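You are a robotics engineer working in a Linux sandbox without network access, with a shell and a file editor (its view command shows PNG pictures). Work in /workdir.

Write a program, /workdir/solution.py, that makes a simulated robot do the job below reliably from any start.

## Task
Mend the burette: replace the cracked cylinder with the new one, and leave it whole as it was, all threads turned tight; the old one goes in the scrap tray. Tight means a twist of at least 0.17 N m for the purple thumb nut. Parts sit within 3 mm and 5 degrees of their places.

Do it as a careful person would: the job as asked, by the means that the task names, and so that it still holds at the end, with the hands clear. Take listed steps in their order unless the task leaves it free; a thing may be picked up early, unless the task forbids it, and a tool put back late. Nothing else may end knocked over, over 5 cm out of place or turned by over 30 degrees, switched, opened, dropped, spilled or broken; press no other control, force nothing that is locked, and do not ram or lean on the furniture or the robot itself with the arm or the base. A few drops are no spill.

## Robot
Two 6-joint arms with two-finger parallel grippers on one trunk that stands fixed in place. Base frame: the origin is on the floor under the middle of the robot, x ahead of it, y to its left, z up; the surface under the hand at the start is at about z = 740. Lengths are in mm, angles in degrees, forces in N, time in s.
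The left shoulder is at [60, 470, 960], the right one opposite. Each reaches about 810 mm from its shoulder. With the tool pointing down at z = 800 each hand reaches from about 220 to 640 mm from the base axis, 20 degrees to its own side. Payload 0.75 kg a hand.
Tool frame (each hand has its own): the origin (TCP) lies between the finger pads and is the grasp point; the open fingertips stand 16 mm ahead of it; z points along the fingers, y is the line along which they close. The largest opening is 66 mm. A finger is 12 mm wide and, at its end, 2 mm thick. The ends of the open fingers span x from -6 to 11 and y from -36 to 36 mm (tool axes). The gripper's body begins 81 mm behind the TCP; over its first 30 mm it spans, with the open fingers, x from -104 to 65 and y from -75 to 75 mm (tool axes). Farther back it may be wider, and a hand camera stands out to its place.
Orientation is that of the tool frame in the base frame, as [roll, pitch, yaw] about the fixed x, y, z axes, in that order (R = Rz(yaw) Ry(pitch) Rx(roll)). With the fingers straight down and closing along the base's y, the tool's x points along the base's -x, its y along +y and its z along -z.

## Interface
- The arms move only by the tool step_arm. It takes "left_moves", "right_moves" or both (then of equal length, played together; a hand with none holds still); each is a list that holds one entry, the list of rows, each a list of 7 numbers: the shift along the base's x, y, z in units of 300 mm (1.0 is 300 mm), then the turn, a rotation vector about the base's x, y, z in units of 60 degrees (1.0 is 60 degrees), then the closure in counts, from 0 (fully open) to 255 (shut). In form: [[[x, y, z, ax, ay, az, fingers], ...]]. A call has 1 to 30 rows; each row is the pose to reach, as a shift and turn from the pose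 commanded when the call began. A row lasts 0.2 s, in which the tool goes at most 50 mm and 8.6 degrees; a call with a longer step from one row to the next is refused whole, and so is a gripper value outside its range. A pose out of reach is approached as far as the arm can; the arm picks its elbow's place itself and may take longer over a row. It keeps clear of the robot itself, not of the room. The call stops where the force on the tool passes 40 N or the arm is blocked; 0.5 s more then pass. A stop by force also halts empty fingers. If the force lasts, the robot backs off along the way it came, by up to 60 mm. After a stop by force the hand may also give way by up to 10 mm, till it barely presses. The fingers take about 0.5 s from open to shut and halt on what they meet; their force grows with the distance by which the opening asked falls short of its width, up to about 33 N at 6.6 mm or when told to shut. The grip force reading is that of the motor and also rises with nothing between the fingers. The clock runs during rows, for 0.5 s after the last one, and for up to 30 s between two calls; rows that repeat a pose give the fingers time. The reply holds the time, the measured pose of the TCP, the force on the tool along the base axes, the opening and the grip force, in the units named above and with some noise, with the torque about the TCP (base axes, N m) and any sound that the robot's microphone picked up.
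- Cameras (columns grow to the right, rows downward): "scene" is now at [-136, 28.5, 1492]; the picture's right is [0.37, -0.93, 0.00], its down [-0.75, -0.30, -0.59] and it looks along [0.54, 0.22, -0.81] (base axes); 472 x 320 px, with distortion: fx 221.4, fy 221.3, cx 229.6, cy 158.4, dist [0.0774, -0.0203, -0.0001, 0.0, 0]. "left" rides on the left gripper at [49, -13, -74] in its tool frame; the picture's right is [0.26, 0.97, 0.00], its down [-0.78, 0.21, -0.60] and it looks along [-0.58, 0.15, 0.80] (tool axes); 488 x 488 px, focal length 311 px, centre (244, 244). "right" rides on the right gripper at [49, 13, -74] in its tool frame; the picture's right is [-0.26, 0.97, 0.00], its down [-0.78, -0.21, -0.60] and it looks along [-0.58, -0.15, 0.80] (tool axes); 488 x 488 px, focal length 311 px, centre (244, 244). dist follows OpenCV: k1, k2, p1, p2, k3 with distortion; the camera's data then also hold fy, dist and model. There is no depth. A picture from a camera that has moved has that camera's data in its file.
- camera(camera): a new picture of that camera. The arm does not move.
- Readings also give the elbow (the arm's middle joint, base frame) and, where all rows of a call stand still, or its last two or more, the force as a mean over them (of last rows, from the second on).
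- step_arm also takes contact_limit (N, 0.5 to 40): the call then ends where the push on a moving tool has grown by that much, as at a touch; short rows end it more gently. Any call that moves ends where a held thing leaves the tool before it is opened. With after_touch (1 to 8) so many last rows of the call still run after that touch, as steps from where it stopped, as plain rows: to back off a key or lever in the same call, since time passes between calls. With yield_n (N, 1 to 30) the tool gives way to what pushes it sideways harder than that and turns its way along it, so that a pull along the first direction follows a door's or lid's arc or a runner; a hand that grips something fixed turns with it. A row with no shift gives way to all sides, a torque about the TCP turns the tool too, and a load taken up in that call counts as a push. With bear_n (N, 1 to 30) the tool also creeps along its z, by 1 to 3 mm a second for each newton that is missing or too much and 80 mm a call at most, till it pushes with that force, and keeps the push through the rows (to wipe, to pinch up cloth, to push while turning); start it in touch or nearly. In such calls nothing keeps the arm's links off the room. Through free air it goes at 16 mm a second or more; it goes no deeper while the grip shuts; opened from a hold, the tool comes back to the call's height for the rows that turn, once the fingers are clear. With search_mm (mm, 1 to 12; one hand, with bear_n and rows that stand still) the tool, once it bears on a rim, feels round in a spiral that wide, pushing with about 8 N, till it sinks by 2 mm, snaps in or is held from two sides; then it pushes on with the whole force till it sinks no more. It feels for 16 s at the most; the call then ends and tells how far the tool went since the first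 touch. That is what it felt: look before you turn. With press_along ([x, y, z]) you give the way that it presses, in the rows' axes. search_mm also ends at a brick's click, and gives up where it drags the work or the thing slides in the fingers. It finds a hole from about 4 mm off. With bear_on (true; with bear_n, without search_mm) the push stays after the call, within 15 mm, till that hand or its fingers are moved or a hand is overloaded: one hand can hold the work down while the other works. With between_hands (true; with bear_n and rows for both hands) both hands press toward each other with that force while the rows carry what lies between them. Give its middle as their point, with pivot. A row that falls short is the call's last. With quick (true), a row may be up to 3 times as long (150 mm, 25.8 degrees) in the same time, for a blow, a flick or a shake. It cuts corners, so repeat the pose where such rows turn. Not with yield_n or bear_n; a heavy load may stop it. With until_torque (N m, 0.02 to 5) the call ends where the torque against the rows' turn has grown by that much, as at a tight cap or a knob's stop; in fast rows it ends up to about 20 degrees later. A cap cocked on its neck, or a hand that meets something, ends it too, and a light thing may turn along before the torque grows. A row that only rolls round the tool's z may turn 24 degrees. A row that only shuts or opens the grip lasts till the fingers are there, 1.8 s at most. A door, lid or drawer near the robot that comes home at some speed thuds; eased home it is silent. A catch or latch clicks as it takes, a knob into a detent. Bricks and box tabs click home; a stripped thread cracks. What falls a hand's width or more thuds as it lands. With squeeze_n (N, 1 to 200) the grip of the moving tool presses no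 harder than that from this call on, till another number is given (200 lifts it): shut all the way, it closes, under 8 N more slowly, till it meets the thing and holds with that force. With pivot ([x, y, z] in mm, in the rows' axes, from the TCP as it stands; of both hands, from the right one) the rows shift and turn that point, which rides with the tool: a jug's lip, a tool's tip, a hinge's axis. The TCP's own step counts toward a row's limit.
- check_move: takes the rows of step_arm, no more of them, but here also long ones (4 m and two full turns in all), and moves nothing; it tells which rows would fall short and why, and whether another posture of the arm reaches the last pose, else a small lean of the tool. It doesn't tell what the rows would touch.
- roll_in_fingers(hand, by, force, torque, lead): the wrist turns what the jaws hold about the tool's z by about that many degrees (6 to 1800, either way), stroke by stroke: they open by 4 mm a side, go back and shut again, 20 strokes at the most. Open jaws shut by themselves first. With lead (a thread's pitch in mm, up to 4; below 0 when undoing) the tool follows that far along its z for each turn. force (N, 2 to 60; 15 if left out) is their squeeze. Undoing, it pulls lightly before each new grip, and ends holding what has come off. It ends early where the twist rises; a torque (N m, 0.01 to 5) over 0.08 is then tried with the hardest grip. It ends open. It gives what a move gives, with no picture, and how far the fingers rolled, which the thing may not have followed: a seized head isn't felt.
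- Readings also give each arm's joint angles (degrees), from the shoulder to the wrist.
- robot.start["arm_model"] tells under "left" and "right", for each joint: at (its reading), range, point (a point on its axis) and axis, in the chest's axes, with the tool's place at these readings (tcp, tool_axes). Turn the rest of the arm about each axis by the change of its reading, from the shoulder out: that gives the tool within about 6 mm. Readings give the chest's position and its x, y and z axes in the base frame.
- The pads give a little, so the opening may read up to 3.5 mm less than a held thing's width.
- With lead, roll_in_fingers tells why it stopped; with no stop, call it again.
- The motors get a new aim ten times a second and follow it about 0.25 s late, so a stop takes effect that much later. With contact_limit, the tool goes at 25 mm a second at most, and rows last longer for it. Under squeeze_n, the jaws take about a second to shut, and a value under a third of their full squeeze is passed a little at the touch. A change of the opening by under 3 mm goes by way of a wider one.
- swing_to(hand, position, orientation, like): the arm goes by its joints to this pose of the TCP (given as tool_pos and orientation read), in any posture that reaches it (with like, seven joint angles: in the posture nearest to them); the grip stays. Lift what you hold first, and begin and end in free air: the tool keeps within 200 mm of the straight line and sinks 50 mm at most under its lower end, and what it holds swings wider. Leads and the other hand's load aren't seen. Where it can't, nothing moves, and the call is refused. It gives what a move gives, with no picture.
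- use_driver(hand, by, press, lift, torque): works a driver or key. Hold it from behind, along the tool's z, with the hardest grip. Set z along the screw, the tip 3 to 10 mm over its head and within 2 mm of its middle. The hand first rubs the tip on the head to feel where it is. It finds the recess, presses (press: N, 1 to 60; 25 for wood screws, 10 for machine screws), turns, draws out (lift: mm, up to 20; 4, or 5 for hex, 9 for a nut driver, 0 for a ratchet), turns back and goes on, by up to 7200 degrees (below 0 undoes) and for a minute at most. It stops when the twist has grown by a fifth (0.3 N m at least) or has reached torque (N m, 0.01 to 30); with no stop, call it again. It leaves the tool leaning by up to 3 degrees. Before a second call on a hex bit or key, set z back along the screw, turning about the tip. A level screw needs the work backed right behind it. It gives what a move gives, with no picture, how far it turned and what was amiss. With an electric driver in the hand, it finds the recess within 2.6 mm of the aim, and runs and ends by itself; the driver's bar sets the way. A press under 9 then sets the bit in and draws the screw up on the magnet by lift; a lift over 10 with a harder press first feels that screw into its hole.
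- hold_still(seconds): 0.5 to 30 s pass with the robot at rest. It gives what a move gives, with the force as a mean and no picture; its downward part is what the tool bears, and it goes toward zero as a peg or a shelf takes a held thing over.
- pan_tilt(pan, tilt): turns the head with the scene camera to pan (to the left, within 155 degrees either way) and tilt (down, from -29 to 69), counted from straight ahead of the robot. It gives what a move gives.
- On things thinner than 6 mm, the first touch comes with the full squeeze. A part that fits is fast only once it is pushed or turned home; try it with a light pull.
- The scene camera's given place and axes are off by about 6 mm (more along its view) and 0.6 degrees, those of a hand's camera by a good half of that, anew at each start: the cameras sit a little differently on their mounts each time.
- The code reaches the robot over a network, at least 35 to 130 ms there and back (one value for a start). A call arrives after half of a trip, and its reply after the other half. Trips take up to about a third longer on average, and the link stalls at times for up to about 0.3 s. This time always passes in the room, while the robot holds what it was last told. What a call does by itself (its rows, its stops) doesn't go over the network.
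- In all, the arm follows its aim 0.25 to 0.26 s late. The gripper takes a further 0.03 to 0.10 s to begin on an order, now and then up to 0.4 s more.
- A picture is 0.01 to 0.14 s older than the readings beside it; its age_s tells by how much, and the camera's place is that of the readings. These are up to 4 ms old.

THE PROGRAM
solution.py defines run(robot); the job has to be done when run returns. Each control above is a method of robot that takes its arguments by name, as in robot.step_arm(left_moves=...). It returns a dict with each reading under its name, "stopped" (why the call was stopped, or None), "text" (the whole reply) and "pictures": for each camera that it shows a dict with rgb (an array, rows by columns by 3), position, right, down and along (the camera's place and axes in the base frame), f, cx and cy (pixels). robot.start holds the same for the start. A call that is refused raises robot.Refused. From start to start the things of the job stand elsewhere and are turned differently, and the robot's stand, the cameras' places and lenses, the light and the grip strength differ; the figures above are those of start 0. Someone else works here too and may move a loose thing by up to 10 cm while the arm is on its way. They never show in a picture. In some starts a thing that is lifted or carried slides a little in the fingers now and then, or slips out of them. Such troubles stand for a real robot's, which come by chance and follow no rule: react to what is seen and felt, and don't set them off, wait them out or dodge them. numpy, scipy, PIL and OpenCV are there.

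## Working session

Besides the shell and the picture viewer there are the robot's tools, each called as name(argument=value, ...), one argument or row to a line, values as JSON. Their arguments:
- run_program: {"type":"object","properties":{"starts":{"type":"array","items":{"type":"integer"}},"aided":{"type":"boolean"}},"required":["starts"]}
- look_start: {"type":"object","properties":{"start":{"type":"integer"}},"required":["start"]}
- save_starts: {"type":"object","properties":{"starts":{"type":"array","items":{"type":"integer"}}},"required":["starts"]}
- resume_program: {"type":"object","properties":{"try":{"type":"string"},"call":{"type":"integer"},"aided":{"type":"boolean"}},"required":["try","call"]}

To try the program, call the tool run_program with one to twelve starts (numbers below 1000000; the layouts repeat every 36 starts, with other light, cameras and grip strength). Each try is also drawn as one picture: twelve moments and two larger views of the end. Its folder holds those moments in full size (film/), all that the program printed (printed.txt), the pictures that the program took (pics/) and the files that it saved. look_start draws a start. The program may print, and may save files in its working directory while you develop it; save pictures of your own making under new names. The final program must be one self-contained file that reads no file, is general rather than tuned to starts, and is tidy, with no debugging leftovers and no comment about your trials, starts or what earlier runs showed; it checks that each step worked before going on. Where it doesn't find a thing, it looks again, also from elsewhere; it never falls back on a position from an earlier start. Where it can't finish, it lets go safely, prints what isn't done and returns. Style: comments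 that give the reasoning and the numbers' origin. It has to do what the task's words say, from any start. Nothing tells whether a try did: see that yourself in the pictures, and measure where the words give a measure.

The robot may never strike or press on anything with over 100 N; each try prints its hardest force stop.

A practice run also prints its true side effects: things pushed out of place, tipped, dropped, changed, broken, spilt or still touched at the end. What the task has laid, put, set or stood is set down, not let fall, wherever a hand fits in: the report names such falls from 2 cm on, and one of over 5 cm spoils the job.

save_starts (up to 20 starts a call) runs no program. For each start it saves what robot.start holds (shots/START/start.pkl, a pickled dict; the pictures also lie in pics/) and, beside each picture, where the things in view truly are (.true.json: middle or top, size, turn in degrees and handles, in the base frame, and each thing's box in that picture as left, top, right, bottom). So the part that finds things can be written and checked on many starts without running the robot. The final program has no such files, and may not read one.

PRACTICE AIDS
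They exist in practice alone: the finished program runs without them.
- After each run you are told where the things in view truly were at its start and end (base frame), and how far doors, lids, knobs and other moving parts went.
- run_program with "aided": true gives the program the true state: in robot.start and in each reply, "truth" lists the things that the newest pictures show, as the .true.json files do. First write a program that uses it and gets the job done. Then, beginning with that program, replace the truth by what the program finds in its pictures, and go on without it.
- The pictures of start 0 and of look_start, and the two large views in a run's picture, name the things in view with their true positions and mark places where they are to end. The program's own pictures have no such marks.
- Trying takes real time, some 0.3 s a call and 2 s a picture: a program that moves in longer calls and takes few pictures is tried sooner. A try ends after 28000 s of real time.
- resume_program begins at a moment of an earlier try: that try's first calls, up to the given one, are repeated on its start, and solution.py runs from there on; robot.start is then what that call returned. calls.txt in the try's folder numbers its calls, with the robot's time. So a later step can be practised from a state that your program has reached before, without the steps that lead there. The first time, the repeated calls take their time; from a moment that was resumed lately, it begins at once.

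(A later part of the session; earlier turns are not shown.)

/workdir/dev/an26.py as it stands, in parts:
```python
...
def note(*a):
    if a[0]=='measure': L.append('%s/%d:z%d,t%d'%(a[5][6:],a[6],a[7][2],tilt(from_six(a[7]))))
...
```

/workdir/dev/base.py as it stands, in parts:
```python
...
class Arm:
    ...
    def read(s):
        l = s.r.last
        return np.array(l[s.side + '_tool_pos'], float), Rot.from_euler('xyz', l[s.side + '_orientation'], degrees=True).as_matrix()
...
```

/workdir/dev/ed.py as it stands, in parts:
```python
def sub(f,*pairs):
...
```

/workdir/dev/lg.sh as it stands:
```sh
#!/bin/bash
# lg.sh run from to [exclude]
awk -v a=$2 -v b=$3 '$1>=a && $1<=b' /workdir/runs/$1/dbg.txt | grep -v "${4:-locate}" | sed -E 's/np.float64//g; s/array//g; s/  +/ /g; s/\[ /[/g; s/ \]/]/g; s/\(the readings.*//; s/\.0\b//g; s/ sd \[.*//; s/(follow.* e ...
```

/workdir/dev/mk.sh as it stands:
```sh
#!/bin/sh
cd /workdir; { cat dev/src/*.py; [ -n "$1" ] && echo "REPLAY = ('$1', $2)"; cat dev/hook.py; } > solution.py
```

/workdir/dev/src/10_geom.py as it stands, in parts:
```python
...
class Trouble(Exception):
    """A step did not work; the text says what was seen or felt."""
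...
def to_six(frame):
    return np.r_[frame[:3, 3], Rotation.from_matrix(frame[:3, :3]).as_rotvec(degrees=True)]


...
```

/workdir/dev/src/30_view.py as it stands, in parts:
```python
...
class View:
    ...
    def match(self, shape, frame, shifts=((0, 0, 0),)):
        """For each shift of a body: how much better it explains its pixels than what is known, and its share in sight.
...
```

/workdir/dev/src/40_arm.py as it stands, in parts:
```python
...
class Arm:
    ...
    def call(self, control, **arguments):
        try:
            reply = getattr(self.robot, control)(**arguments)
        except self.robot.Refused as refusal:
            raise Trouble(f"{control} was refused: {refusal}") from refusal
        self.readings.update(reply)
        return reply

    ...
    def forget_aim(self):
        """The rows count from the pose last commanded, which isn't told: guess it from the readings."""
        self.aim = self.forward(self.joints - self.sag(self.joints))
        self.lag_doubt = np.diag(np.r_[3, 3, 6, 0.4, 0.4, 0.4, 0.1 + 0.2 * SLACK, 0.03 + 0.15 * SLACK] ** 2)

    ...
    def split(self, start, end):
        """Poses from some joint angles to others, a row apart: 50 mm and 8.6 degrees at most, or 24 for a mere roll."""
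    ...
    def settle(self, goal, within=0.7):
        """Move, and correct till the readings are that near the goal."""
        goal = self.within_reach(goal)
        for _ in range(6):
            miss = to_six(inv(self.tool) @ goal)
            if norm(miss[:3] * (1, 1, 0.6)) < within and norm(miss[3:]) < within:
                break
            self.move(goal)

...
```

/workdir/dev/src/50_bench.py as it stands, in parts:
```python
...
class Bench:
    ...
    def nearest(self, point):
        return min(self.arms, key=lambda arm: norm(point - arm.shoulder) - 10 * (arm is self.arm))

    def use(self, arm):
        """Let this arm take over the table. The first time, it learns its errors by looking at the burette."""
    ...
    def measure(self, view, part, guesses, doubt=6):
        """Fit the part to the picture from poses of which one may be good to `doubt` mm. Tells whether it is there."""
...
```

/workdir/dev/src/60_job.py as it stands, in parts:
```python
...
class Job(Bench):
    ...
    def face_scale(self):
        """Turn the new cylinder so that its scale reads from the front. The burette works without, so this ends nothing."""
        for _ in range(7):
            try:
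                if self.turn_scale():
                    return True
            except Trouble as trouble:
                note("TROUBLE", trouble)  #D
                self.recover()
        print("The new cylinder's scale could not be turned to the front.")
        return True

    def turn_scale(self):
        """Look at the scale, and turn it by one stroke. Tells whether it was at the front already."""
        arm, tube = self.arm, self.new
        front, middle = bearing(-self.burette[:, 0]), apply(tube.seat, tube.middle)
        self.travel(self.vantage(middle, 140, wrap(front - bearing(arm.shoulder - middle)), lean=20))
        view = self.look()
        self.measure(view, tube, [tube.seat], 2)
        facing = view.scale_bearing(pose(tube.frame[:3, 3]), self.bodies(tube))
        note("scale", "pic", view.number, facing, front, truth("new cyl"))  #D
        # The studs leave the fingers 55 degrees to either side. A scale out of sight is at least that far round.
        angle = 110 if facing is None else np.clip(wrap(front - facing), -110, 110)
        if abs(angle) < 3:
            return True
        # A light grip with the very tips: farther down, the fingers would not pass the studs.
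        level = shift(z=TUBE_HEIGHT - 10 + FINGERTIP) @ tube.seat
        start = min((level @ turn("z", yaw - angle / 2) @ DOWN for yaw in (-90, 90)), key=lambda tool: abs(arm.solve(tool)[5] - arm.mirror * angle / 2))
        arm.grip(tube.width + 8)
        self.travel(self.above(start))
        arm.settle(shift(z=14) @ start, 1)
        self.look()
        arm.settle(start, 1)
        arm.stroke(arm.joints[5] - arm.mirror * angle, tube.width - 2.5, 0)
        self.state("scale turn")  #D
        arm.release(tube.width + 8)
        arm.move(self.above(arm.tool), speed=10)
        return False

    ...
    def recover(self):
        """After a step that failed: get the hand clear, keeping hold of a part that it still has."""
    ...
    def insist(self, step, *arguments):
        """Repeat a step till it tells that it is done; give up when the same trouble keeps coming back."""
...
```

```bash
cd /workdir && dev/lg.sh 028_start4003 255 281 "locate" 230 | cut -c1-230 | uniq | head -50; cat dev/lib.py | head -40
```

```text
255 455s REPLY step_arm stopped in row 4 (right hand): the force on the tool passed its limit at 40 N 
255 455s follow right [420.6 112.6 850.6] err [-8.4 5.4 18.4] F [-5.2, -5.6, 2.8] gap 39.2 stopped in row 4 (right hand): the force on the tool passed its limit at 40 N 
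255 455s TROUBLE the right arm was stopped: stopped in row 4 (right hand): the force on the tool passed its limit at 40 N 
256 456s follow right [422.9 115.4 877.8] err [2.3 2.7 -0.8] F [9.5, 14.7, 2.7] gap 38.2 
257 459s follow right [398.7 99.1 859.2] err [1.4 0.5 10.1] F [-12.5, -26, 0] gap 38.2 
258 459s measure new cylinder pic 76 [-0.3 0.0 0.5 0. -0. -0.] share 0.8 169 [-0.3 0.0 28.5 0. -0. -0.] []
258 459s ink 118 0.06
258 459s scale pic 76 None 179.1 []
260 463s follow right [429.4 106.8 874.6] err [0.5 -0.1 -9.4] F [-14, -18.8, -2.8] gap 38.2 
261 465s follow right [433.2 105.7 854.2] err [4.1 -1.4 8.0] F [-9, -15, 3.2] gap 37.8 
262 466s follow right [433.7 105.6 853.3] err [4.6 -1.5 7.1] F [3.6, 2, 6.8] gap 37.6 
263 468s follow right [433.6 105.4 853.0] err [4.6 -1.7 6.8] F [5, 1.3, 5.2] gap 37.4 
264 469s follow right [433.4 105.1 853.1] err [4.4 -2.0 6.9] F [22, 26.8, 12.8] gap 37.6 
265 471s follow right [434.1 104.6 853.7] err [5.1 -2.5 7.5] F [-2.1, -3.5, 1.8] gap 38.2 
266 473s follow right [434.9 104.2 852.4] err [5.9 -3.0 6.2] F [-7.9, -12.3, -0.8] gap 38.2 
268 474s follow right [435.7 105.3 851.1] err [6.7 -1.9 18.9] F [1.8, 0.4, 6] gap 38 
269 476s follow right [435.8 105.1 851.1] err [6.7 -2.1 18.8] F [-4.5, -10.4, 5.5] gap 37.6 
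270 477s follow right [435.7 105.3 851.1] err [6.7 -1.9 18.8] F [14.4, 14.7, 13] gap 37.8 
271 479s follow right [435.7 105.0 851.2] err [6.6 -2.2 18.9] F [2.8, -3.7, 10] gap 37.6 
272 480s follow right [435.7 105.0 851.3] err [6.6 -2.2 19.0] F [-0.1, -6.4, 10.9] gap 37.6 
273 482s follow right [435.9 104.9 851.2] err [6.8 -2.3 18.9] F [15, 14.4, 15.4] gap 37.6 
274 484s REPLY step_arm None {'right hand out of reach, approached as far as the arm can': 'row 7 (row 7: joint 2 at its end (1 is at the shoulder); short by 2 mm and 11 degrees)'}
274 484s scale turn tool [-16.3 -13.2 76.8] tilt [7.4 24.8] q6 -84.3 gap 28.4 2.2 [-11.3, -14.1, 6] [0.31, -0.1, -0.0]
275 485s REPLY step_arm None {'right hand out of reach, approached as far as the arm can': 'row 1 (row 1: joint 2 at its end (1 is at the shoulder); short by 20 mm and 3 degrees)'}
276 486s REPLY step_arm stopped in row 6 (right hand): the force on the tool passed its limit at 43 N 
276 486s follow right [412.8 99.9 815.0] err [-1.3 2.4 -49.7] F [-16.3, -22.8, 1.1] gap 40.2 stopped in row 6 (right hand): the force on the tool passed its limit at 43 N 
276 486s TROUBLE the right arm was stopped: stopped in row 6 (right hand): the force on the tool passed its limit at 43 N 
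278 489s REPLY step_arm None {'right hand out of reach, approached as far as the arm can': 'row 1 (row 1: joint 2 at its end (1 is at the shoulder); short by 19 mm and 1 degrees)'}
278 489s follow right [427.0 118.9 879.5] err [2.3 3.9 3.6] F [-5.7, -8.3, 2.3] gap 56.8 
279 490s REPLY step_arm None {'right hand out of reach, approached as far as the arm can': 'row 1 (row 1: joint 2 at its end (1 is at the shoulder); short by 31 mm and 1 degrees)'}
279 490s follow right [427.0 118.8 881.0] err [29.7 20.2 39.8] F [-4.1, -5.4, 2.1] gap 56.8 
280 490s measure new cylinder pic 78 [-0.6 3.5 -0.6 -0. 0. -0.] share 0.1 33 [-0.7 3.5 27.3 -0. 0. -0.] []
280 490s ink 339 0.06
280 490s scale pic 78 None 179.1 []
280 490s TROUBLE step_arm was refused: row 1 steps farther than a row can; nothing moved
280 490s route valve head [((5.1), 'left', 0, ([432.11, 112.0]))]
280 490s TROUBLE step_arm was refused: row 1 steps farther than a row can; nothing moved
280 490s route valve head [((5.1), 'left', 0, ([432.11, 112.0]))]
280 490s TROUBLE step_arm was refused: row 1 steps farther than a row can; nothing moved
280 490s route valve head [((5.1), 'left', 0, ([432.11, 112.0]))]
280 490s TROUBLE step_arm was refused: row 1 steps farther than a row can; nothing moved
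280 490s route valve head [((5.1), 'left', 0, ([432.11, 112.0]))]
280 490s TROUBLE step_arm was refused: row 1 steps farther than a row can; nothing moved
280 490s real 610.5 cpu 28.7 pics 78
import glob,re,json
for _f in sorted(glob.glob('/workdir/dev/src/*.py')): exec(compile(open(_f).read(),_f,'exec'))
if 'run' not in globals(): run=None
exec(open('/workdir/dev/hook.py').read()); _S['echo']=True
def shot(s): return pickle.load(open(f'/workdir/shots/{s}/start.pkl','rb'))
def true_things(s): return {t['name']:t for c in('scene','left','right') for t in json.load(open(f'/workdir/shots/{s%36}/pics/000_{c}.true.json'))['things']}
def load(run): return pickle.load(open(f'/workdir/runs/{run}/log.pkl','rb'))
def picfile(run,n): return sorted(f for f in glob.glob(f'/workdir/runs/{run}/pics/*.png') if '/000_' not in f)[n-1]
def picture(f):
    p=json.load(open(f[:-3]+'json')); p['rgb']=cv2.imread(f)[...,::-1].copy(); return p
def getpic(S,n):
    p=[p for _,_,o in S['log'] for p in o['pictures'].values()][n-1]; return {**p,'rgb':cv2.imdecode(S['pics'][n-1],1)}
def getview(run,n,S=None,key='camera'):
    S=S or load(run); v=[v for v in S['views'] if v['n']==n]
    if not v: view=View(getpic(S,n)); view.number=n; return view,None
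    v=v[0]; view=View(getpic(S,n),v[key]); view.number=n
    for side in(-1,1):
        o=view.project(finger(v['gap'],side),v['mount']).astype(np.int32); cv2.fillPoly(view.open,[o],0); cv2.polylines(view.open,[o],True,0,11)
    return view,v
def render(view,drawn=None,sc=1,mask=True):
    im=cv2.resize(view.rgb[...,::-1],None,fx=sc,fy=sc,interpolation=cv2.INTER_CUBIC)
    for px,ok in (drawn or getattr(view,'drawn',None) or []):
        for u,k in zip(px,ok): cv2.circle(im,tuple(int(x) for x in np.round(np.clip((u+.5)*sc-.5,-9,9999))),0,(0,255,255) if k else (0,0,255),-1)
    cv2.putText(im,str(getattr(view,'number','')),(3,14),0,.5,(0,255,255))
    return im
def sheet(T,n,f='/workdir/dev/m.png'):
    h=max(t.shape[0] for t in T); w=max(t.shape[1] for t in T); T=[np.pad(t,((0,h-t.shape[0]),(0,w-t.shape[1]),(0,0))) for t in T]
    n=min(n,len(T)); T=T+[T[0]*0]*(-len(T)%n); cv2.imwrite(f,np.vstack([np.hstack(T[i:i+n]) for i in range(0,len(T),n)]))
def stage(run,pic,S=None):
    """Job with the burette from the log and parts at their true places at that picture."""
    S=S or load(run); e=_S['echo']; _S['echo']=False; _S['mute']=True; job=Job(Logged(None,(run,0))); ov=getview('',1,S)[0]; job.overview=lambda pan:ov
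    for a in job.arms: a.move=lambda *a,**k:None
    job.survey(); view,v=getview('',pic,S); job.arm=job.arms[v['side']=='right']
    for m in re.finditer(r'measure (.*?) pic (\d+) \[.*?\] share (\S+) (\d+) \[(.*?)\]',open(f'/workdir/runs/{run}/dbg.txt').read()):
        if int(m[2])<pic and float(m[3])>.7 and int(m[4])>19: next(p for p in job.parts if p.name==m[1]).frame=job.burette@from_six(np.array(m[5].split(),float))
    _S['echo']=e; return job,view
```

```bash
cd /workdir && grep -l "out of reach" runs/02[2-8]*/dbg.txt | while read f; do echo $f $(grep -c "out of reach" $f); done; cat > dev/an32.py <<'E'
import re,glob,sys,numpy as np
for f in sorted(glob.glob('/workdir/runs/02[5-9]*/dbg.txt')+glob.glob('/workdir/runs/03*/dbg.txt')):
    if '028_start4003' in f: continue
    last=None;seq=[];lastn=-9
    def flush():
        if len(seq)>=2 and max(e for _,e in seq[1:])>float(sys.argv[1]): print(f.split('/')[-2],seq[0][0],[round(e,1) for _,e in seq])
    for l in open(f):
        m=re.match(r'(\d+) \d+s follow \w+ \[(.*?)\] err \[(.*?)\]',l)
        if not m: continue
        p,e=np.array(m[2].split(),float),np.array(m[3].split(),float); g=p-e
        if last is None or np.linalg.norm(g-last)>0.05 or int(m[1])!=lastn+1: flush(); seq=[]
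        seq.append((int(m[1]),float(np.linalg.norm(e)))); last=g; lastn=int(m[1])
    flush()
E
python3 dev/an32.py 3.5
```

```text
runs/028_start4003/dbg.txt 4
025_start1002 178 [2.4, 1.6, 2.8, 4.7, 1.3, 1.2]
025_start1003 136 [5.9, 8.1, 1.2]
025_start1004 46 [3.9, 3.8, 1.7]
025_start1004 202 [3.2, 6.0, 1.6, 0.8]
025_start1004 229 [1.4, 1.8, 4.7, 1.7, 1.9, 0.5]
025_start1004 239 [2.9, 3.6, 3.0, 3.4, 1.1, 0.8]
025_start1005 179 [5.3, 3.8, 0.6]
025_start1005 196 [1.9, 1.3, 2.2, 4.6, 2.2, 1.3]
025_start1005 229 [2.7, 1.8, 3.5, 3.0, 1.8, 4.5]
025_start1006 149 [3.0, 4.7, 1.0]
025_start1006 370 [3.8, 2.9, 3.9, 1.6]
025_start1007 170 [5.4, 3.6, 1.5, 3.5, 0.3]
025_start1007 189 [1.8, 1.2, 1.6, 4.9, 3.1, 2.1]
025_start1007 221 [2.9, 7.9, 2.1, 2.0, 2.4, 3.3]
025_start1007 331 [3.1, 4.1, 1.4]
025_start1007 379 [3.2, 0.8, 1.2, 2.0, 2.2, 3.7]
025_start1007 386 [1.7, 1.8, 2.9, 1.0, 3.4, 3.5]
025_start1007 446 [3.6, 3.8, 2.5]
025_start1007 457 [0.6, 3.7, 2.4, 1.2]
025_start1009 18 [5.9, 5.2, 3.2, 0.9]
025_start1009 32 [4.5, 5.7, 4.5, 1.3]
025_start1010 164 [6.5, 4.8, 0.9]
025_start1010 256 [2.2, 2.7, 5.1, 1.0, 0.7]
025_start1010 416 [2.2, 2.6, 4.8, 1.2, 2.2, 1.1]
025_start1010 423 [1.1, 3.8, 1.5, 0.4]
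026_start1004 35 [4.0, 3.7, 1.8]
026_start1004 213 [4.0, 5.7, 4.3, 2.6, 1.3, 2.8]
026_start1005 24 [3.1, 4.2, 4.2, 4.4, 3.8, 2.6]
026_start1005 77 [2.5, 3.7, 2.5, 1.2]
026_start1005 166 [1.4, 2.1, 1.5, 2.7, 5.1, 1.4]
026_start1005 299 [2.7, 3.9, 1.5]
026_start1005 323 [1.0, 1.2, 3.8, 0.8]
026_start1009 18 [3.2, 4.4, 4.5, 1.8, 2.7, 0.9]
026_start1009 210 [2.4, 3.6, 1.4, 1.2, 1.2, 4.9]
026_start1009 235 [1.3, 4.8, 0.4]
026_start1010 20 [3.0, 3.7, 1.2]
026_start1010 54 [3.4, 5.1, 0.5]
026_start1010 245 [3.6, 4.2, 1.9, 1.8, 1.1]
026_start1010 343 [1.9, 4.5, 5.1, 0.9]
026_start2012 26 [3.2, 4.1, 1.5]
026_start2012 38 [34.0, 34.5]
026_start2012 401 [3.5, 3.5, 3.0, 0.9]
026_start2013 18 [2.5, 1.8, 2.2, 4.0, 0.5]
026_start2013 40 [7.7, 6.1, 4.8, 5.0, 2.1]
026_start2013 121 [2.2, 3.8, 3.9, 0.6]
026_start2013 136 [1.7, 5.0, 0.8]
026_start2013 144 [3.4, 2.5, 2.1, 4.2, 1.3]
026_start2013 168 [3.7, 4.8, 3.7, 1.7]
026_start2013 207 [2.5, 8.0, 7.3, 8.9, 3.5, 1.0]
026_start2013 223 [4.1, 1.8, 9.0, 1.6, 1.2]
026_start2013 247 [1.0, 3.5, 3.9, 2.2, 0.9, 1.1]
026_start2013 392 [1.9, 2.5, 2.5, 2.2, 3.9, 6.6]
026_start2013 399 [3.2, 6.5, 0.7]
026_start2013 425 [4.5, 9.1, 1.7]
026_start2013 433 [3.9, 3.9, 3.6, 5.5, 3.7, 4.8, 8.1]
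026_start2013 471 [2.3, 4.4, 0.3]
026_start2014 275 [2.0, 2.7, 2.1, 4.1, 0.3]
026_start2015 18 [1.1, 3.5, 2.6, 1.7, 3.4, 4.3]
026_start2015 38 [4.0, 6.0, 3.4, 0.9]
026_start2015 51 [4.4, 3.9, 2.4]
026_start2015 178 [1.3, 1.6, 4.4, 1.8, 0.8]
026_start2015 200 [1.2, 1.5, 4.3, 4.1, 5.1, 3.1]
026_start2015 361 [3.3, 3.1, 1.2, 1.9, 4.0, 2.3]
026_start2017 174 [2.2, 1.2, 1.5, 1.9, 1.5, 3.6]
026_start2017 210 [1.8, 3.6, 1.3, 1.4]
026_start2017 232 [3.5, 4.8, 3.0, 4.0, 4.5, 1.3]
026_start2017 239 [2.6, 2.3, 6.5, 0.4]
026_start2017 383 [5.2, 1.9, 3.8, 0.6]
026_start2017 388 [3.0, 5.1, 0.4]
026_start2017 394 [8.8, 3.6, 0.7]
026_start2017 397 [3.9, 3.6, 2.0]
026_start2019 173 [1.6, 4.1, 2.3, 1.0]
027_start3609 61 [7.7, 4.9, 2.7, 0.8]
027_start3609 109 [2.2, 3.0, 4.9, 0.7]
027_start3609 370 [1.7, 3.9, 0.8]
027_start3611 18 [4.4, 5.5, 1.8, 1.0]
027_start3611 381 [6.1, 2.7, 4.6, 6.9, 0.9]
027_start3612 18 [1.8, 4.9, 1.3, 1.1, 4.2, 0.7]
027_start3612 138 [1.8, 4.9, 2.4, 1.3]
027_start3612 183 [4.8, 4.8, 1.9, 1.7, 2.2, 1.9]
027_start3612 361 [2.3, 1.7, 3.9, 5.8, 3.6, 3.7]
027_start3612 415 [2.0, 3.8, 2.2, 2.2, 1.5]
027_start3615 29 [5.6, 3.2, 5.3, 1.6]
027_start3615 41 [4.7, 3.1, 6.7, 1.0]
027_start3615 47 [3.0, 6.9, 1.0]
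027_start3615 216 [2.1, 3.4, 3.2, 5.1, 1.1]
027_start3615 231 [6.1, 4.3, 4.2, 6.8, 1.9, 2.0]
027_start3615 397 [1.9, 4.2, 2.7, 1.5, 2.3, 0.8]
027_start3615 429 [6.5, 3.3, 4.7, 7.1, 2.4]
027_start3615 436 [4.5, 4.1, 0.8]
027_start3615 448 [4.0, 5.9, 1.8]
027_start3616 32 [7.0, 4.0, 2.8]
027_start3616 38 [7.6, 6.6, 7.7, 1.8]
027_start3616 86 [1.2, 1.2, 2.5, 2.5, 4.6, 2.0]
027_start3616 107 [2.0, 3.5, 1.0, 3.2, 1.6, 0.6]
027_start3619 22 [4.3, 5.6, 2.0]
027_start3619 28 [5.2, 4.5, 3.4, 0.7]
027_start3619 138 [4.4, 2.9, 2.6, 3.5, 1.3]
027_start3619 155 [2.5, 2.4, 2.2, 4.9, 3.7, 2.0]
027_start3619 169 [2.5, 3.9, 0.5]
027_start3619 193 [4.1, 2.4, 4.2, 6.5, 1.0, 1.7]
027_start3619 200 [3.5, 2.5, 3.8, 2.2, 2.9, 1.0]
027_start3619 220 [5.3, 4.2, 3.7, 6.3, 0.1]
027_start3619 246 [6.3, 4.7, 1.8, 2.7, 3.6, 0.7]
027_start3619 273 [1.8, 4.2, 1.4, 1.1, 1.4, 2.2]
027_start3619 296 [2.7, 3.5, 1.6, 1.9, 0.9]
027_start3619 443 [6.9, 3.1, 3.3, 3.4, 5.1, 4.8]
027_start3625 18 [2.8, 3.8, 4.0, 1.4]
027_start3625 189 [4.2, 6.9, 1.5, 4.0, 1.0]
027_start3625 204 [1.9, 5.8, 0.3]
027_start3625 219 [2.5, 1.8, 5.0, 1.3, 1.2]
027_start3625 240 [2.1, 1.8, 3.0, 4.4, 4.0, 1.8]
027_start3625 281 [1.5, 1.5, 4.1, 1.2]
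027_start3625 370 [4.8, 6.1, 4.9, 6.6, 4.5, 5.6]
027_start3626 18 [3.0, 5.6, 1.9, 3.8, 1.8, 1.1]
027_start3626 119 [4.1, 4.3, 2.0, 1.9, 1.4, 0.9]
027_start3626 219 [1.9, 2.2, 3.8, 2.0, 1.6, 1.9]
027_start3626 237 [2.0, 1.8, 5.5, 2.1, 0.5]
027_start3626 380 [1.9, 2.7, 2.0, 5.0, 2.2, 5.1]
027_start3632 136 [1.2, 4.8, 0.4]
027_start3632 205 [4.7, 3.9, 1.8, 2.4, 2.2, 1.8]
027_start3632 362 [3.7, 6.5, 2.8, 1.4, 0.9]
027_start3632 368 [4.7, 5.7, 2.2]
027_start3632 388 [6.6, 4.9, 1.6]
027_start3647 67 [2.8, 4.3, 4.7, 1.8, 1.7, 1.2]
027_start3647 248 [2.1, 4.3, 1.9, 1.9, 3.3, 0.3]
027_start3647 267 [2.1, 5.2, 1.6, 1.7, 0.9]
027_start3647 289 [1.4, 3.9, 2.0, 1.7, 1.7, 1.3]
027_start3647 409 [3.9, 1.9, 4.2, 1.4, 2.7, 3.1]
027_start3647 422 [1.8, 3.7, 1.2, 0.6]
027_start3647 440 [5.0, 5.6, 2.8, 1.8]
027_start3647 464 [3.4, 6.0, 2.8, 0.8]
027_start3668 211 [1.9, 3.6, 1.5, 0.9, 0.7]
028_start3616 18 [2.1, 1.5, 4.3, 2.6, 2.1, 4.6]
028_start3616 25 [3.8, 4.2, 0.7]
028_start3616 50 [3.3, 4.8, 0.9]
028_start3616 117 [3.8, 1.5, 2.8, 2.5, 4.5, 4.2]
028_start3616 124 [3.9, 1.9, 4.3, 1.9, 4.0, 1.3]
028_start3616 160 [2.1, 1.5, 4.5, 1.2, 1.0, 1.6]
028_start3616 191 [4.0, 3.9, 1.5, 2.2, 1.8, 6.1]
028_start3616 234 [4.0, 3.0, 2.9, 1.7, 4.3, 1.0]
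028_start3616 402 [2.3, 4.2, 1.6]
028_start3616 414 [3.9, 3.5, 5.5, 5.0, 5.1, 2.5]
028_start3616 420 [3.4, 5.1, 3.1, 1.1]
028_start3616 429 [2.7, 3.0, 3.4, 4.7, 3.4, 2.0]
028_start3629 149 [0.9, 1.7, 1.9, 4.5, 0.3]
028_start4000 18 [4.6, 1.5, 4.5, 1.1]
028_start4000 24 [3.9, 3.6, 0.6]
028_start4000 210 [2.1, 3.9, 0.8]
028_start4000 226 [1.5, 1.7, 3.9, 0.8]
028_start4004 146 [5.1, 8.3, 1.5]
028_start4005 61 [3.7, 3.6, 2.5, 4.9, 3.3, 1.3]
028_start4005 69 [8.0, 3.8, 1.7]
028_start4005 316 [3.4, 6.8, 1.7]
028_start4005 334 [2.0, 2.8, 3.7, 0.5]
028_start4006 21 [3.4, 3.8, 1.3]
028_start4006 360 [2.3, 2.6, 4.0, 2.5, 1.5, 1.1]
028_start4007 18 [4.4, 5.6, 2.7, 3.2, 3.1, 5.5]
028_start4007 174 [5.2, 5.7, 0.7]
028_start4007 189 [2.6, 1.3, 3.9, 2.9, 0.2]
028_start4007 198 [3.4, 2.4, 5.8, 0.4]
028_start4007 376 [2.6, 4.4, 0.8]
028_start4007 413 [6.6, 4.7, 2.3, 3.6, 2.8]
028_start4007 421 [2.8, 12.5, 7.8, 4.8, 3.2, 1.9]
028_start4009 209 [1.7, 3.5, 1.0]
```

```bash
cd /workdir && grep -h -B1 " ink " runs/02[5-8]*/dbg.txt | grep -o "share [0-9.]* [0-9]*" | sort | head -5; cat dev/ed.py; python3 - <<'E'
exec(open('/workdir/dev/ed.py').read())
sub('60', '''                note("TROUBLE", trouble)  #D
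                self.recover()
        print("The new''', '''                note("TROUBLE", trouble)  #D
                print(f"Trying again: {trouble}.")
                self.recover()
                self.insist(self.bring, self.new, "seat")
        print("The new''',
'''        arm, tube = self.arm, self.new
        front,''', '''        self.use(self.nearest(self.new.seat[:3, 3]))  # the farther arm may reach it only leaning
        arm, tube = self.arm, self.new
        front,''',
'''        self.measure(view, tube, [tube.seat], 2)
''', '''        if not self.measure(view, tube, [tube.seat], 2):
            tube.lost = tube.fell = True
            raise Trouble("the new cylinder is not seen on its seat")
''')
sub('40', '''        for _ in range(6):
            miss = to_six(inv(self.tool) @ goal)
            if norm(miss[:3] * (1, 1, 0.6)) < within and norm(miss[3:]) < within:
                break
''', '''        for moves in range(6):
            miss = to_six(inv(self.tool) @ goal)
            if norm(miss[:3] * (1, 1, 0.6)) < within and norm(miss[3:]) < within:
                break
            if moves >= 3 and norm(miss[:3]) > 12:  # more than friction leaves even at full stretch
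                raise Trouble(f"something is in the {self.side} hand's way")
''', '''        except self.robot.Refused as refusal:
''', '''        except self.robot.Refused as refusal:
            self.forget_aim()
''')
E
```

```text
share 0.17 33
share 0.83 134
share 0.83 154
share 0.83 155
share 0.83 155
def sub(f,*pairs):
    import glob
    f=glob.glob(f'/workdir/dev/src/{f}*')[0]; s=open(f).read()
    for a,b in zip(pairs[::2],pairs[1::2]):
        if isinstance(a,tuple):
            i=s.index(a[0]); j=s.index(a[1],i+1) if a[1] else len(s); s=s[:i]+b+s[j:]
        else:
            assert s.count(a)==1,(s.count(a),a); s=s.replace(a,b)
    open(f,'w').write(s)
```

```bash
cd /workdir && dev/mk.sh && python3 -c "import ast;ast.parse(open('solution.py').read())"
```

```text
(no output)
```

run_program(
  starts=[4003,4010,4011,4012,4013,4014,4015,4016,4017,4018,4019,4020],
)

```text
start 4003: the program ran to its end; ended at 729 s after 420 calls; force stops 0; side effects: none; picture: runs/029_start4003/film.png
truly, at the start (base frame, mm): new cylinder middle [605.0, -57.0, 770.0], turned 4.0 degrees; valve head middle [450.0, 120.0, 841.0], turned -90.0 degrees; purple thumb nut middle [450.0, 164.0, 850.0], turned -90.0 degrees; purple thumb nut middle [450.0, 76.0, 850.0], turned -90.0 degrees; cracked cylinder middle [450.0, 120.0, 798.0], turned -90.0 degrees; scrap top [383.0, -19.0, 744.0], turned 158.0 degrees; scrap tray middle [383.0, -19.0, 754.0], turned 158.0 degrees
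truly, at the end (base frame, mm): new cylinder middle [450.0, 120.0, 798.0], turned -92.0 degrees; valve head middle [450.0, 119.0, 841.0], turned -90.0 degrees; purple thumb nut middle [450.0, 164.0, 850.0], turned 94.0 degrees; purple thumb nut middle [450.0, 76.0, 850.0], turned 76.0 degrees; cracked cylinder middle [385.0, -20.0, 774.0], turned -67.0 degrees; scrap top [383.0, -19.0, 744.0], turned 158.0 degrees; folded purple works t-shirt middle [457.0, 605.0, 769.0], turned -89.0 degrees; folded purple works t-shirt middle [452.0, 607.0, 749.0], turned -91.0 degrees
The burette is mended.

start 4010: the program ran to its end; ended at 278 s after 145 calls; force stops 0; side effects: none; picture: runs/029_start4010/film.png
truly, at the start (base frame, mm): new cylinder middle [524.0, 133.0, 770.0], turned 24.0 degrees; valve head middle [450.0, 170.0, 841.0], turned -90.0 degrees; purple thumb nut middle [450.0, 214.0, 850.0], turned -90.0 degrees; purple thumb nut middle [450.0, 126.0, 850.0], turned -90.0 degrees; cracked cylinder middle [450.0, 170.0, 798.0], turned -90.0 degrees; scrap top [350.0, -10.0, 744.0], turned -90.0 degrees; scrap tray middle [350.0, -10.0, 754.0], turned -90.0 degrees; burette leaflet middle [747.0, 143.0, 873.0], turned -91.0 degrees; folded purple works t-shirt middle [457.0, 655.0, 769.0], turned -89.0 degrees
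truly, at the end (base frame, mm): new cylinder middle [524.0, 133.0, 770.0], turned 24.0 degrees; valve head middle [329.0, 397.0, 753.0], turned -90.0 degrees; purple thumb nut middle [435.0, 323.0, 747.0], turned -139.0 degrees; purple thumb nut middle [302.0, 156.0, 747.0], turned 135.0 degrees; cracked cylinder middle [351.0, -12.0, 774.0], turned -75.0 degrees; scrap top [350.0, -10.0, 744.0], turned -90.0 degrees; folded purple works t-shirt middle [457.0, 655.0, 769.0], turned -89.0 degrees; folded purple works t-shirt middle [452.0, 657.0, 749.0], turned -91.0 degrees
Trying again: no grip on the new cylinder is free and in reach.
Trying again: no grip on the new cylinder is free and in reach.
Trying again: no grip on the new cylinder is free and in reach.
Giving up: no grip on the new cylinder is free and in reach. Not done: fit the new cylinder; turn its scale to the front; put the valve head back; put the left thumb nut back and tighten it; put the right thumb nut back and tighten it.

start 4011: the program ran to its end; ended at 717 s after 427 calls; force stops 0; side effects: none; picture: runs/029_start4011/film.png
truly, at the start (base frame, mm): new cylinder middle [536.0, -98.0, 770.0], turned -139.0 degrees; valve head middle [450.0, 70.0, 841.0], turned -90.0 degrees; purple thumb nut middle [450.0, 114.0, 850.0], turned -90.0 degrees; purple thumb nut middle [450.0, 26.0, 850.0], turned -90.0 degrees; cracked cylinder middle [450.0, 70.0, 798.0], turned -90.0 degrees; scrap top [377.0, -55.0, 744.0], turned -43.0 degrees; scrap tray middle [377.0, -55.0, 754.0], turned -43.0 degrees
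truly, at the end (base frame, mm): new cylinder middle [449.0, 70.0, 798.0], turned -90.0 degrees; valve head middle [450.0, 70.0, 841.0], turned -91.0 degrees; purple thumb nut middle [450.0, 114.0, 850.0], turned 76.0 degrees; purple thumb nut middle [450.0, 26.0, 850.0], turned 105.0 degrees; cracked cylinder middle [378.0, -55.0, 774.0], turned -58.0 degrees; scrap top [377.0, -55.0, 744.0], turned -43.0 degrees; folded purple works t-shirt middle [457.0, 555.0, 769.0], turned -89.0 degrees; folded purple works t-shirt middle [452.0, 557.0, 749.0], turned -91.0 degrees; scrap tray middle [377.0, -55.0, 754.0], turned -43.0 degrees
The burette is mended.

start 4012: the program ran to its end; ended at 804 s after 477 calls; force stops 0; side effects: none; picture: runs/029_start4012/film.png
truly, at the start (base frame, mm): new cylinder middle [431.0, -48.0, 770.0], turned 137.0 degrees; valve head middle [450.0, 70.0, 841.0], turned -90.0 degrees; purple thumb nut middle [450.0, 114.0, 850.0], turned -90.0 degrees; purple thumb nut middle [450.0, 26.0, 850.0], turned -90.0 degrees; cracked cylinder middle [450.0, 70.0, 798.0], turned -90.0 degrees; scrap top [529.0, -112.0, 744.0], turned -97.0 degrees; scrap tray middle [529.0, -112.0, 754.0], turned -97.0 degrees; burette leaflet middle [749.0, 92.0, 873.0], turned -98.0 degrees; folded purple works t-shirt middle [457.0, 555.0, 769.0], turned -89.0 degrees
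truly, at the end (base frame, mm): new cylinder middle [450.0, 70.0, 798.0], turned -91.0 degrees; valve head middle [450.0, 71.0, 841.0], turned -90.0 degrees; purple thumb nut middle [450.0, 114.0, 850.0], turned 80.0 degrees; purple thumb nut middle [450.0, 26.0, 850.0], turned 103.0 degrees; cracked cylinder middle [539.0, -112.0, 774.0], turned -135.0 degrees; scrap top [529.0, -112.0, 744.0], turned -97.0 degrees; folded purple works t-shirt middle [457.0, 555.0, 769.0], turned -89.0 degrees; folded purple works t-shirt middle [452.0, 557.0, 749.0], turned -91.0 degrees
The burette is mended.

start 4013: the program ran to its end; ended at 661 s after 393 calls; force stops 0; side effects: none; picture: runs/029_start4013/film.png
truly, at the start (base frame, mm): new cylinder middle [376.0, -116.0, 770.0], turned 159.0 degrees; valve head middle [450.0, 120.0, 841.0], turned -90.0 degrees; purple thumb nut middle [450.0, 164.0, 850.0], turned -90.0 degrees; purple thumb nut middle [450.0, 76.0, 850.0], turned -90.0 degrees; cracked cylinder middle [450.0, 120.0, 798.0], turned -90.0 degrees; scrap top [367.0, 7.0, 744.0], turned 65.0 degrees; scrap tray middle [367.0, 7.0, 754.0], turned 65.0 degrees
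truly, at the end (base frame, mm): new cylinder middle [450.0, 120.0, 798.0], turned -90.0 degrees; valve head middle [450.0, 119.0, 841.0], turned -90.0 degrees; purple thumb nut middle [450.0, 164.0, 850.0], turned 80.0 degrees; purple thumb nut middle [450.0, 76.0, 850.0], turned 101.0 degrees; cracked cylinder middle [366.0, 6.0, 774.0], turned -70.0 degrees; scrap top [367.0, 7.0, 744.0], turned 65.0 degrees; folded purple works t-shirt middle [457.0, 605.0, 769.0], turned -89.0 degrees; folded purple works t-shirt middle [452.0, 607.0, 749.0], turned -91.0 degrees
The burette is mended.

start 4014: the program ran to its end; ended at 673 s after 413 calls; force stops 0; side effects: none; picture: runs/029_start4014/film.png
truly, at the start (base frame, mm): new cylinder middle [325.0, 230.0, 770.0], turned 43.0 degrees; valve head middle [500.0, 170.0, 841.0], turned -90.0 degrees; purple thumb nut middle [500.0, 214.0, 850.0], turned -90.0 degrees; purple thumb nut middle [500.0, 126.0, 850.0], turned -90.0 degrees; cracked cylinder middle [500.0, 170.0, 798.0], turned -90.0 degrees; scrap top [447.0, 35.0, 744.0], turned 143.0 degrees; scrap tray middle [447.0, 35.0, 754.0], turned 143.0 degrees
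truly, at the end (base frame, mm): new cylinder middle [500.0, 170.0, 798.0], turned -90.0 degrees; valve head middle [500.0, 170.0, 841.0], turned -91.0 degrees; purple thumb nut middle [500.0, 214.0, 850.0], turned 84.0 degrees; purple thumb nut middle [500.0, 126.0, 850.0], turned 72.0 degrees; cracked cylinder middle [450.0, 33.0, 774.0], turned -52.0 degrees; scrap top [447.0, 35.0, 744.0], turned 143.0 degrees; folded purple works t-shirt middle [507.0, 655.0, 769.0], turned -89.0 degrees; folded purple works t-shirt middle [502.0, 657.0, 749.0], turned -91.0 degrees
Trying again: the valve head is not between the fingers.
The burette is mended.

start 4015: the program ran to its end; ended at 765 s after 463 calls; force stops 0; side effects: none; picture: runs/029_start4015/film.png
truly, at the start (base frame, mm): new cylinder middle [478.0, -234.0, 770.0], turned 153.0 degrees; valve head middle [450.0, 20.0, 841.0], turned -90.0 degrees; purple thumb nut middle [450.0, 64.0, 850.0], turned -90.0 degrees; purple thumb nut middle [450.0, -24.0, 850.0], turned -90.0 degrees; cracked cylinder middle [450.0, 20.0, 798.0], turned -90.0 degrees; scrap top [480.0, -134.0, 744.0], turned 71.0 degrees; scrap tray middle [480.0, -134.0, 754.0], turned 71.0 degrees; burette leaflet middle [727.0, -19.0, 873.0], turned -70.0 degrees
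truly, at the end (base frame, mm): valve head middle [450.0, 20.0, 841.0], turned -91.0 degrees; purple thumb nut middle [450.0, 64.0, 850.0], turned 75.0 degrees; purple thumb nut middle [450.0, -24.0, 850.0], turned 107.0 degrees; cracked cylinder middle [483.0, -131.0, 774.0], turned -120.0 degrees; scrap top [480.0, -134.0, 744.0], turned 71.0 degrees; folded purple works t-shirt middle [457.0, 505.0, 769.0], turned -89.0 degrees; folded purple works t-shirt middle [452.0, 507.0, 749.0], turned -91.0 degrees; scrap tray middle [480.0, -134.0, 754.0], turned 71.0 degrees
The burette is mended.

start 4016: the program ran to its end; ended at 611 s after 369 calls; force stops 0; side effects: none; picture: runs/029_start4016/film.png
truly, at the start (base frame, mm): new cylinder middle [443.0, -89.0, 770.0], turned -92.0 degrees; valve head middle [450.0, 120.0, 841.0], turned -90.0 degrees; purple thumb nut middle [450.0, 164.0, 850.0], turned -90.0 degrees; purple thumb nut middle [450.0, 76.0, 850.0], turned -90.0 degrees; cracked cylinder middle [450.0, 120.0, 798.0], turned -90.0 degrees; scrap top [350.0, -60.0, 744.0], turned -90.0 degrees; scrap tray middle [350.0, -60.0, 754.0], turned -90.0 degrees; burette leaflet middle [621.0, 206.0, 873.0], turned -91.0 degrees
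truly, at the end (base frame, mm): new cylinder middle [450.0, 120.0, 798.0], turned -89.0 degrees; valve head middle [450.0, 119.0, 841.0], turned -90.0 degrees; purple thumb nut middle [450.0, 164.0, 850.0], turned 105.0 degrees; purple thumb nut middle [450.0, 76.0, 850.0], turned 87.0 degrees; cracked cylinder middle [350.0, -63.0, 774.0], turned -60.0 degrees; scrap top [350.0, -60.0, 744.0], turned -90.0 degrees; folded purple works t-shirt middle [457.0, 605.0, 769.0], turned -89.0 degrees; folded purple works t-shirt middle [452.0, 607.0, 749.0], turned -91.0 degrees; burette leaflet middle [621.0, 206.0, 873.0], turned -91.0 degrees
The burette is mended.

start 4017: the program ran to its end; ended at 702 s after 426 calls; force stops 0; side effects: none; picture: runs/029_start4017/film.png
truly, at the start (base frame, mm): new cylinder middle [543.0, 304.0, 770.0], turned 32.0 degrees; valve head middle [450.0, 170.0, 841.0], turned -90.0 degrees; purple thumb nut middle [450.0, 214.0, 850.0], turned -90.0 degrees; purple thumb nut middle [450.0, 126.0, 850.0], turned -90.0 degrees; cracked cylinder middle [450.0, 170.0, 798.0], turned -90.0 degrees; scrap top [528.0, -53.0, 744.0], turned -109.0 degrees; scrap tray middle [528.0, -53.0, 754.0], turned -109.0 degrees
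truly, at the end (base frame, mm): new cylinder middle [450.0, 169.0, 798.0], turned -90.0 degrees; valve head middle [450.0, 170.0, 841.0], turned -91.0 degrees; purple thumb nut middle [450.0, 214.0, 850.0], turned 101.0 degrees; purple thumb nut middle [450.0, 126.0, 850.0], turned 78.0 degrees; cracked cylinder middle [527.0, -53.0, 774.0], turned -111.0 degrees; scrap top [528.0, -53.0, 744.0], turned -109.0 degrees; folded purple works t-shirt middle [457.0, 655.0, 769.0], turned -89.0 degrees; folded purple works t-shirt middle [452.0, 657.0, 749.0], turned -91.0 degrees
The burette is mended.

start 4018: the program ran to its end; ended at 670 s after 416 calls; force stops 0; side effects: none; picture: runs/029_start4018/film.png
truly, at the start (base frame, mm): new cylinder middle [557.0, 16.0, 770.0], turned 44.0 degrees; valve head middle [450.0, 120.0, 841.0], turned -90.0 degrees; purple thumb nut middle [450.0, 164.0, 850.0], turned -90.0 degrees; purple thumb nut middle [450.0, 76.0, 850.0], turned -90.0 degrees; cracked cylinder middle [450.0, 120.0, 798.0], turned -90.0 degrees; scrap top [350.0, -60.0, 744.0], turned -90.0 degrees; scrap tray middle [350.0, -60.0, 754.0], turned -90.0 degrees; folded purple works t-shirt middle [457.0, 605.0, 769.0], turned -89.0 degrees; folded purple works t-shirt middle [452.0, 607.0, 749.0], turned -91.0 degrees
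truly, at the end (base frame, mm): new cylinder middle [450.0, 119.0, 798.0], turned -92.0 degrees; valve head middle [450.0, 120.0, 841.0], turned -91.0 degrees; purple thumb nut middle [450.0, 164.0, 850.0], turned 81.0 degrees; purple thumb nut middle [450.0, 76.0, 850.0], turned 75.0 degrees; cracked cylinder middle [350.0, -62.0, 774.0], turned -60.0 degrees; scrap top [350.0, -60.0, 744.0], turned -90.0 degrees; folded purple works t-shirt middle [457.0, 605.0, 769.0], turned -89.0 degrees; folded purple works t-shirt middle [452.0, 607.0, 749.0], turned -91.0 degrees
The burette is mended.

start 4019: the program ran to its end; ended at 711 s after 427 calls; force stops 0; side effects: none; picture: runs/029_start4019/film.png
truly, at the start (base frame, mm): new cylinder middle [571.0, -27.0, 770.0], turned 114.0 degrees; valve head middle [450.0, 170.0, 841.0], turned -90.0 degrees; purple thumb nut middle [450.0, 214.0, 850.0], turned -90.0 degrees; purple thumb nut middle [450.0, 126.0, 850.0], turned -90.0 degrees; cracked cylinder middle [450.0, 170.0, 798.0], turned -90.0 degrees; scrap top [461.0, -20.0, 744.0], turned -116.0 degrees; scrap tray middle [461.0, -20.0, 754.0], turned -116.0 degrees; folded purple works t-shirt middle [457.0, 655.0, 769.0], turned -89.0 degrees; folded purple works t-shirt middle [452.0, 657.0, 749.0], turned -91.0 degrees; burette leaflet middle [769.0, 133.0, 873.0], turned -101.0 degrees
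truly, at the end (base frame, mm): valve head middle [450.0, 170.0, 841.0], turned -90.0 degrees; purple thumb nut middle [450.0, 214.0, 850.0], turned 97.0 degrees; purple thumb nut middle [450.0, 126.0, 850.0], turned 89.0 degrees; cracked cylinder middle [461.0, -21.0, 774.0], turned -44.0 degrees; scrap top [461.0, -20.0, 744.0], turned -116.0 degrees; folded purple works t-shirt middle [457.0, 655.0, 769.0], turned -89.0 degrees; folded purple works t-shirt middle [452.0, 657.0, 749.0], turned -91.0 degrees
The burette is mended.

start 4020: the program ran to its end; ended at 725 s after 434 calls; force stops 0; side effects: none; picture: runs/029_start4020/film.png
truly, at the start (base frame, mm): new cylinder middle [453.0, -116.0, 770.0], turned 58.0 degrees; valve head middle [450.0, 120.0, 841.0], turned -90.0 degrees; purple thumb nut middle [450.0, 164.0, 850.0], turned -90.0 degrees; purple thumb nut middle [450.0, 76.0, 850.0], turned -90.0 degrees; cracked cylinder middle [450.0, 120.0, 798.0], turned -90.0 degrees; scrap top [350.0, -60.0, 744.0], turned -90.0 degrees; scrap tray middle [350.0, -60.0, 754.0], turned -90.0 degrees
truly, at the end (base frame, mm): new cylinder middle [450.0, 120.0, 798.0], turned -91.0 degrees; valve head middle [450.0, 120.0, 841.0], turned -91.0 degrees; purple thumb nut middle [450.0, 164.0, 850.0], turned 79.0 degrees; purple thumb nut middle [450.0, 76.0, 850.0], turned 79.0 degrees; cracked cylinder middle [351.0, -63.0, 774.0], turned -60.0 degrees; scrap top [351.0, -61.0, 744.0], turned -90.0 degrees; folded purple works t-shirt middle [457.0, 605.0, 769.0], turned -89.0 degrees; folded purple works t-shirt middle [452.0, 607.0, 749.0], turned -91.0 degrees
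The burette is mended.
```

```bash
cd /workdir && grep -E "new cylinder|burette|leaflet" runs/029_start4010/dbg.txt | cut -c1-200 | uniq -f2 | head; cat dev/plan_test.py | head -40; cat dev/an27.py | head -30
```

```text
4 6s burette [463.74 160.1  740.    -0.    -0.    -0.96] 0.94 48
4 6s leaflet 205.0 -30.0 -2.0 0.69
4 6s new cylinder [724.   346.   740.01   0.     0.     0.  ]
140 260s route new cylinder [(inf, None, None, array([463.74, 160.1 ])), (np.float64(inf), None, None, array([330., 240.])), (np.float64(inf), None, None, array([285., 225.])), (np.float64(inf), None,
140 260s TROUBLE no grip on the new cylinder is free and in reach
141 263s route new cylinder [(inf, None, None, array([463.74, 160.1 ])), (np.float64(inf), None, None, array([330., 240.])), (np.float64(inf), None, None, array([285., 225.])), (np.float64(inf), None,
141 263s TROUBLE no grip on the new cylinder is free and in reach
142 266s route new cylinder [(inf, None, None, array([463.74, 160.1 ])), (np.float64(inf), None, None, array([330., 240.])), (np.float64(inf), None, None, array([285., 225.])), (np.float64(inf), None,
142 266s TROUBLE no grip on the new cylinder is free and in reach
143 270s route new cylinder [(inf, None, None, array([463.74, 160.1 ])), (np.float64(inf), None, None, array([330., 240.])), (np.float64(inf), None, None, array([285., 225.])), (np.float64(inf), None,
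import sys; exec(open('/workdir/dev/lib.py').read())
_note=note
def note(*a):
    if a[0] in('route','leaflet','burette'): _note(*a)
for r in sorted(glob.glob('runs/017*'))[int(sys.argv[1]):int(sys.argv[2])]:
    print(r); S=load(r[5:]); view,_=getview('',1,S); t0=_time.time()
    job=Job(Logged(None,(r[5:],0))); job.overview=lambda pan:view
    for a in job.arms: a.move=lambda *a,**k:None
    job.survey()
    for part,where in [(p,None) for p in (*job.nuts,job.head)]+[(job.old,job.tray.frame@shift(z=4))]+[(p,p.seat) for p in (job.new,job.head,*job.nuts[::-1])]:
        if part.frame is None: continue
        try:
          for k in range(3):
            job.arm,grip,f,part.frame=job.route(part,where)
            if where is None or part.frame is where: break
        except Trouble as e: print(e); part.frame=where if where is not None else job.free_places(part,[job.arms[1]])[0]
    print(_time.time()-t0)
import sys; exec(open('/workdir/dev/lib.py').read()); note=lambda *a:None
rng=np.random.default_rng(0)
for run in('024_start21','024_start31','024_start34'):
    job,_=stage(run,45); out=[]; t=_time.time()
    for k in range(10):
        part=(job.old,job.nuts[0])[k%2]; keep=part.frame
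        while True:
            p=job.burette[:3,3]+np.r_[rng.uniform(-170,110),rng.uniform(-220,200),0]
            if distance(p+(0,0,10),job.bodies(part))>35: break
        part.frame=pose(p)@part.resting(turn('z',rng.uniform(0,360))@turn('y',90)); r=''
        for i in range(3):
            try: arm,g,_,part.frame=job.route(part,part.seat)
            except Trouble: r+='X'; break
            r+='L' if tilt(part.frame)>45 else 'U'
            if r[-1]=='U': break
        out.append(r+('(%d,%d)'%tuple(p[:2]) if 'X' in r else '')); part.frame=keep
    print(run,out,round(_time.time()-t))
```

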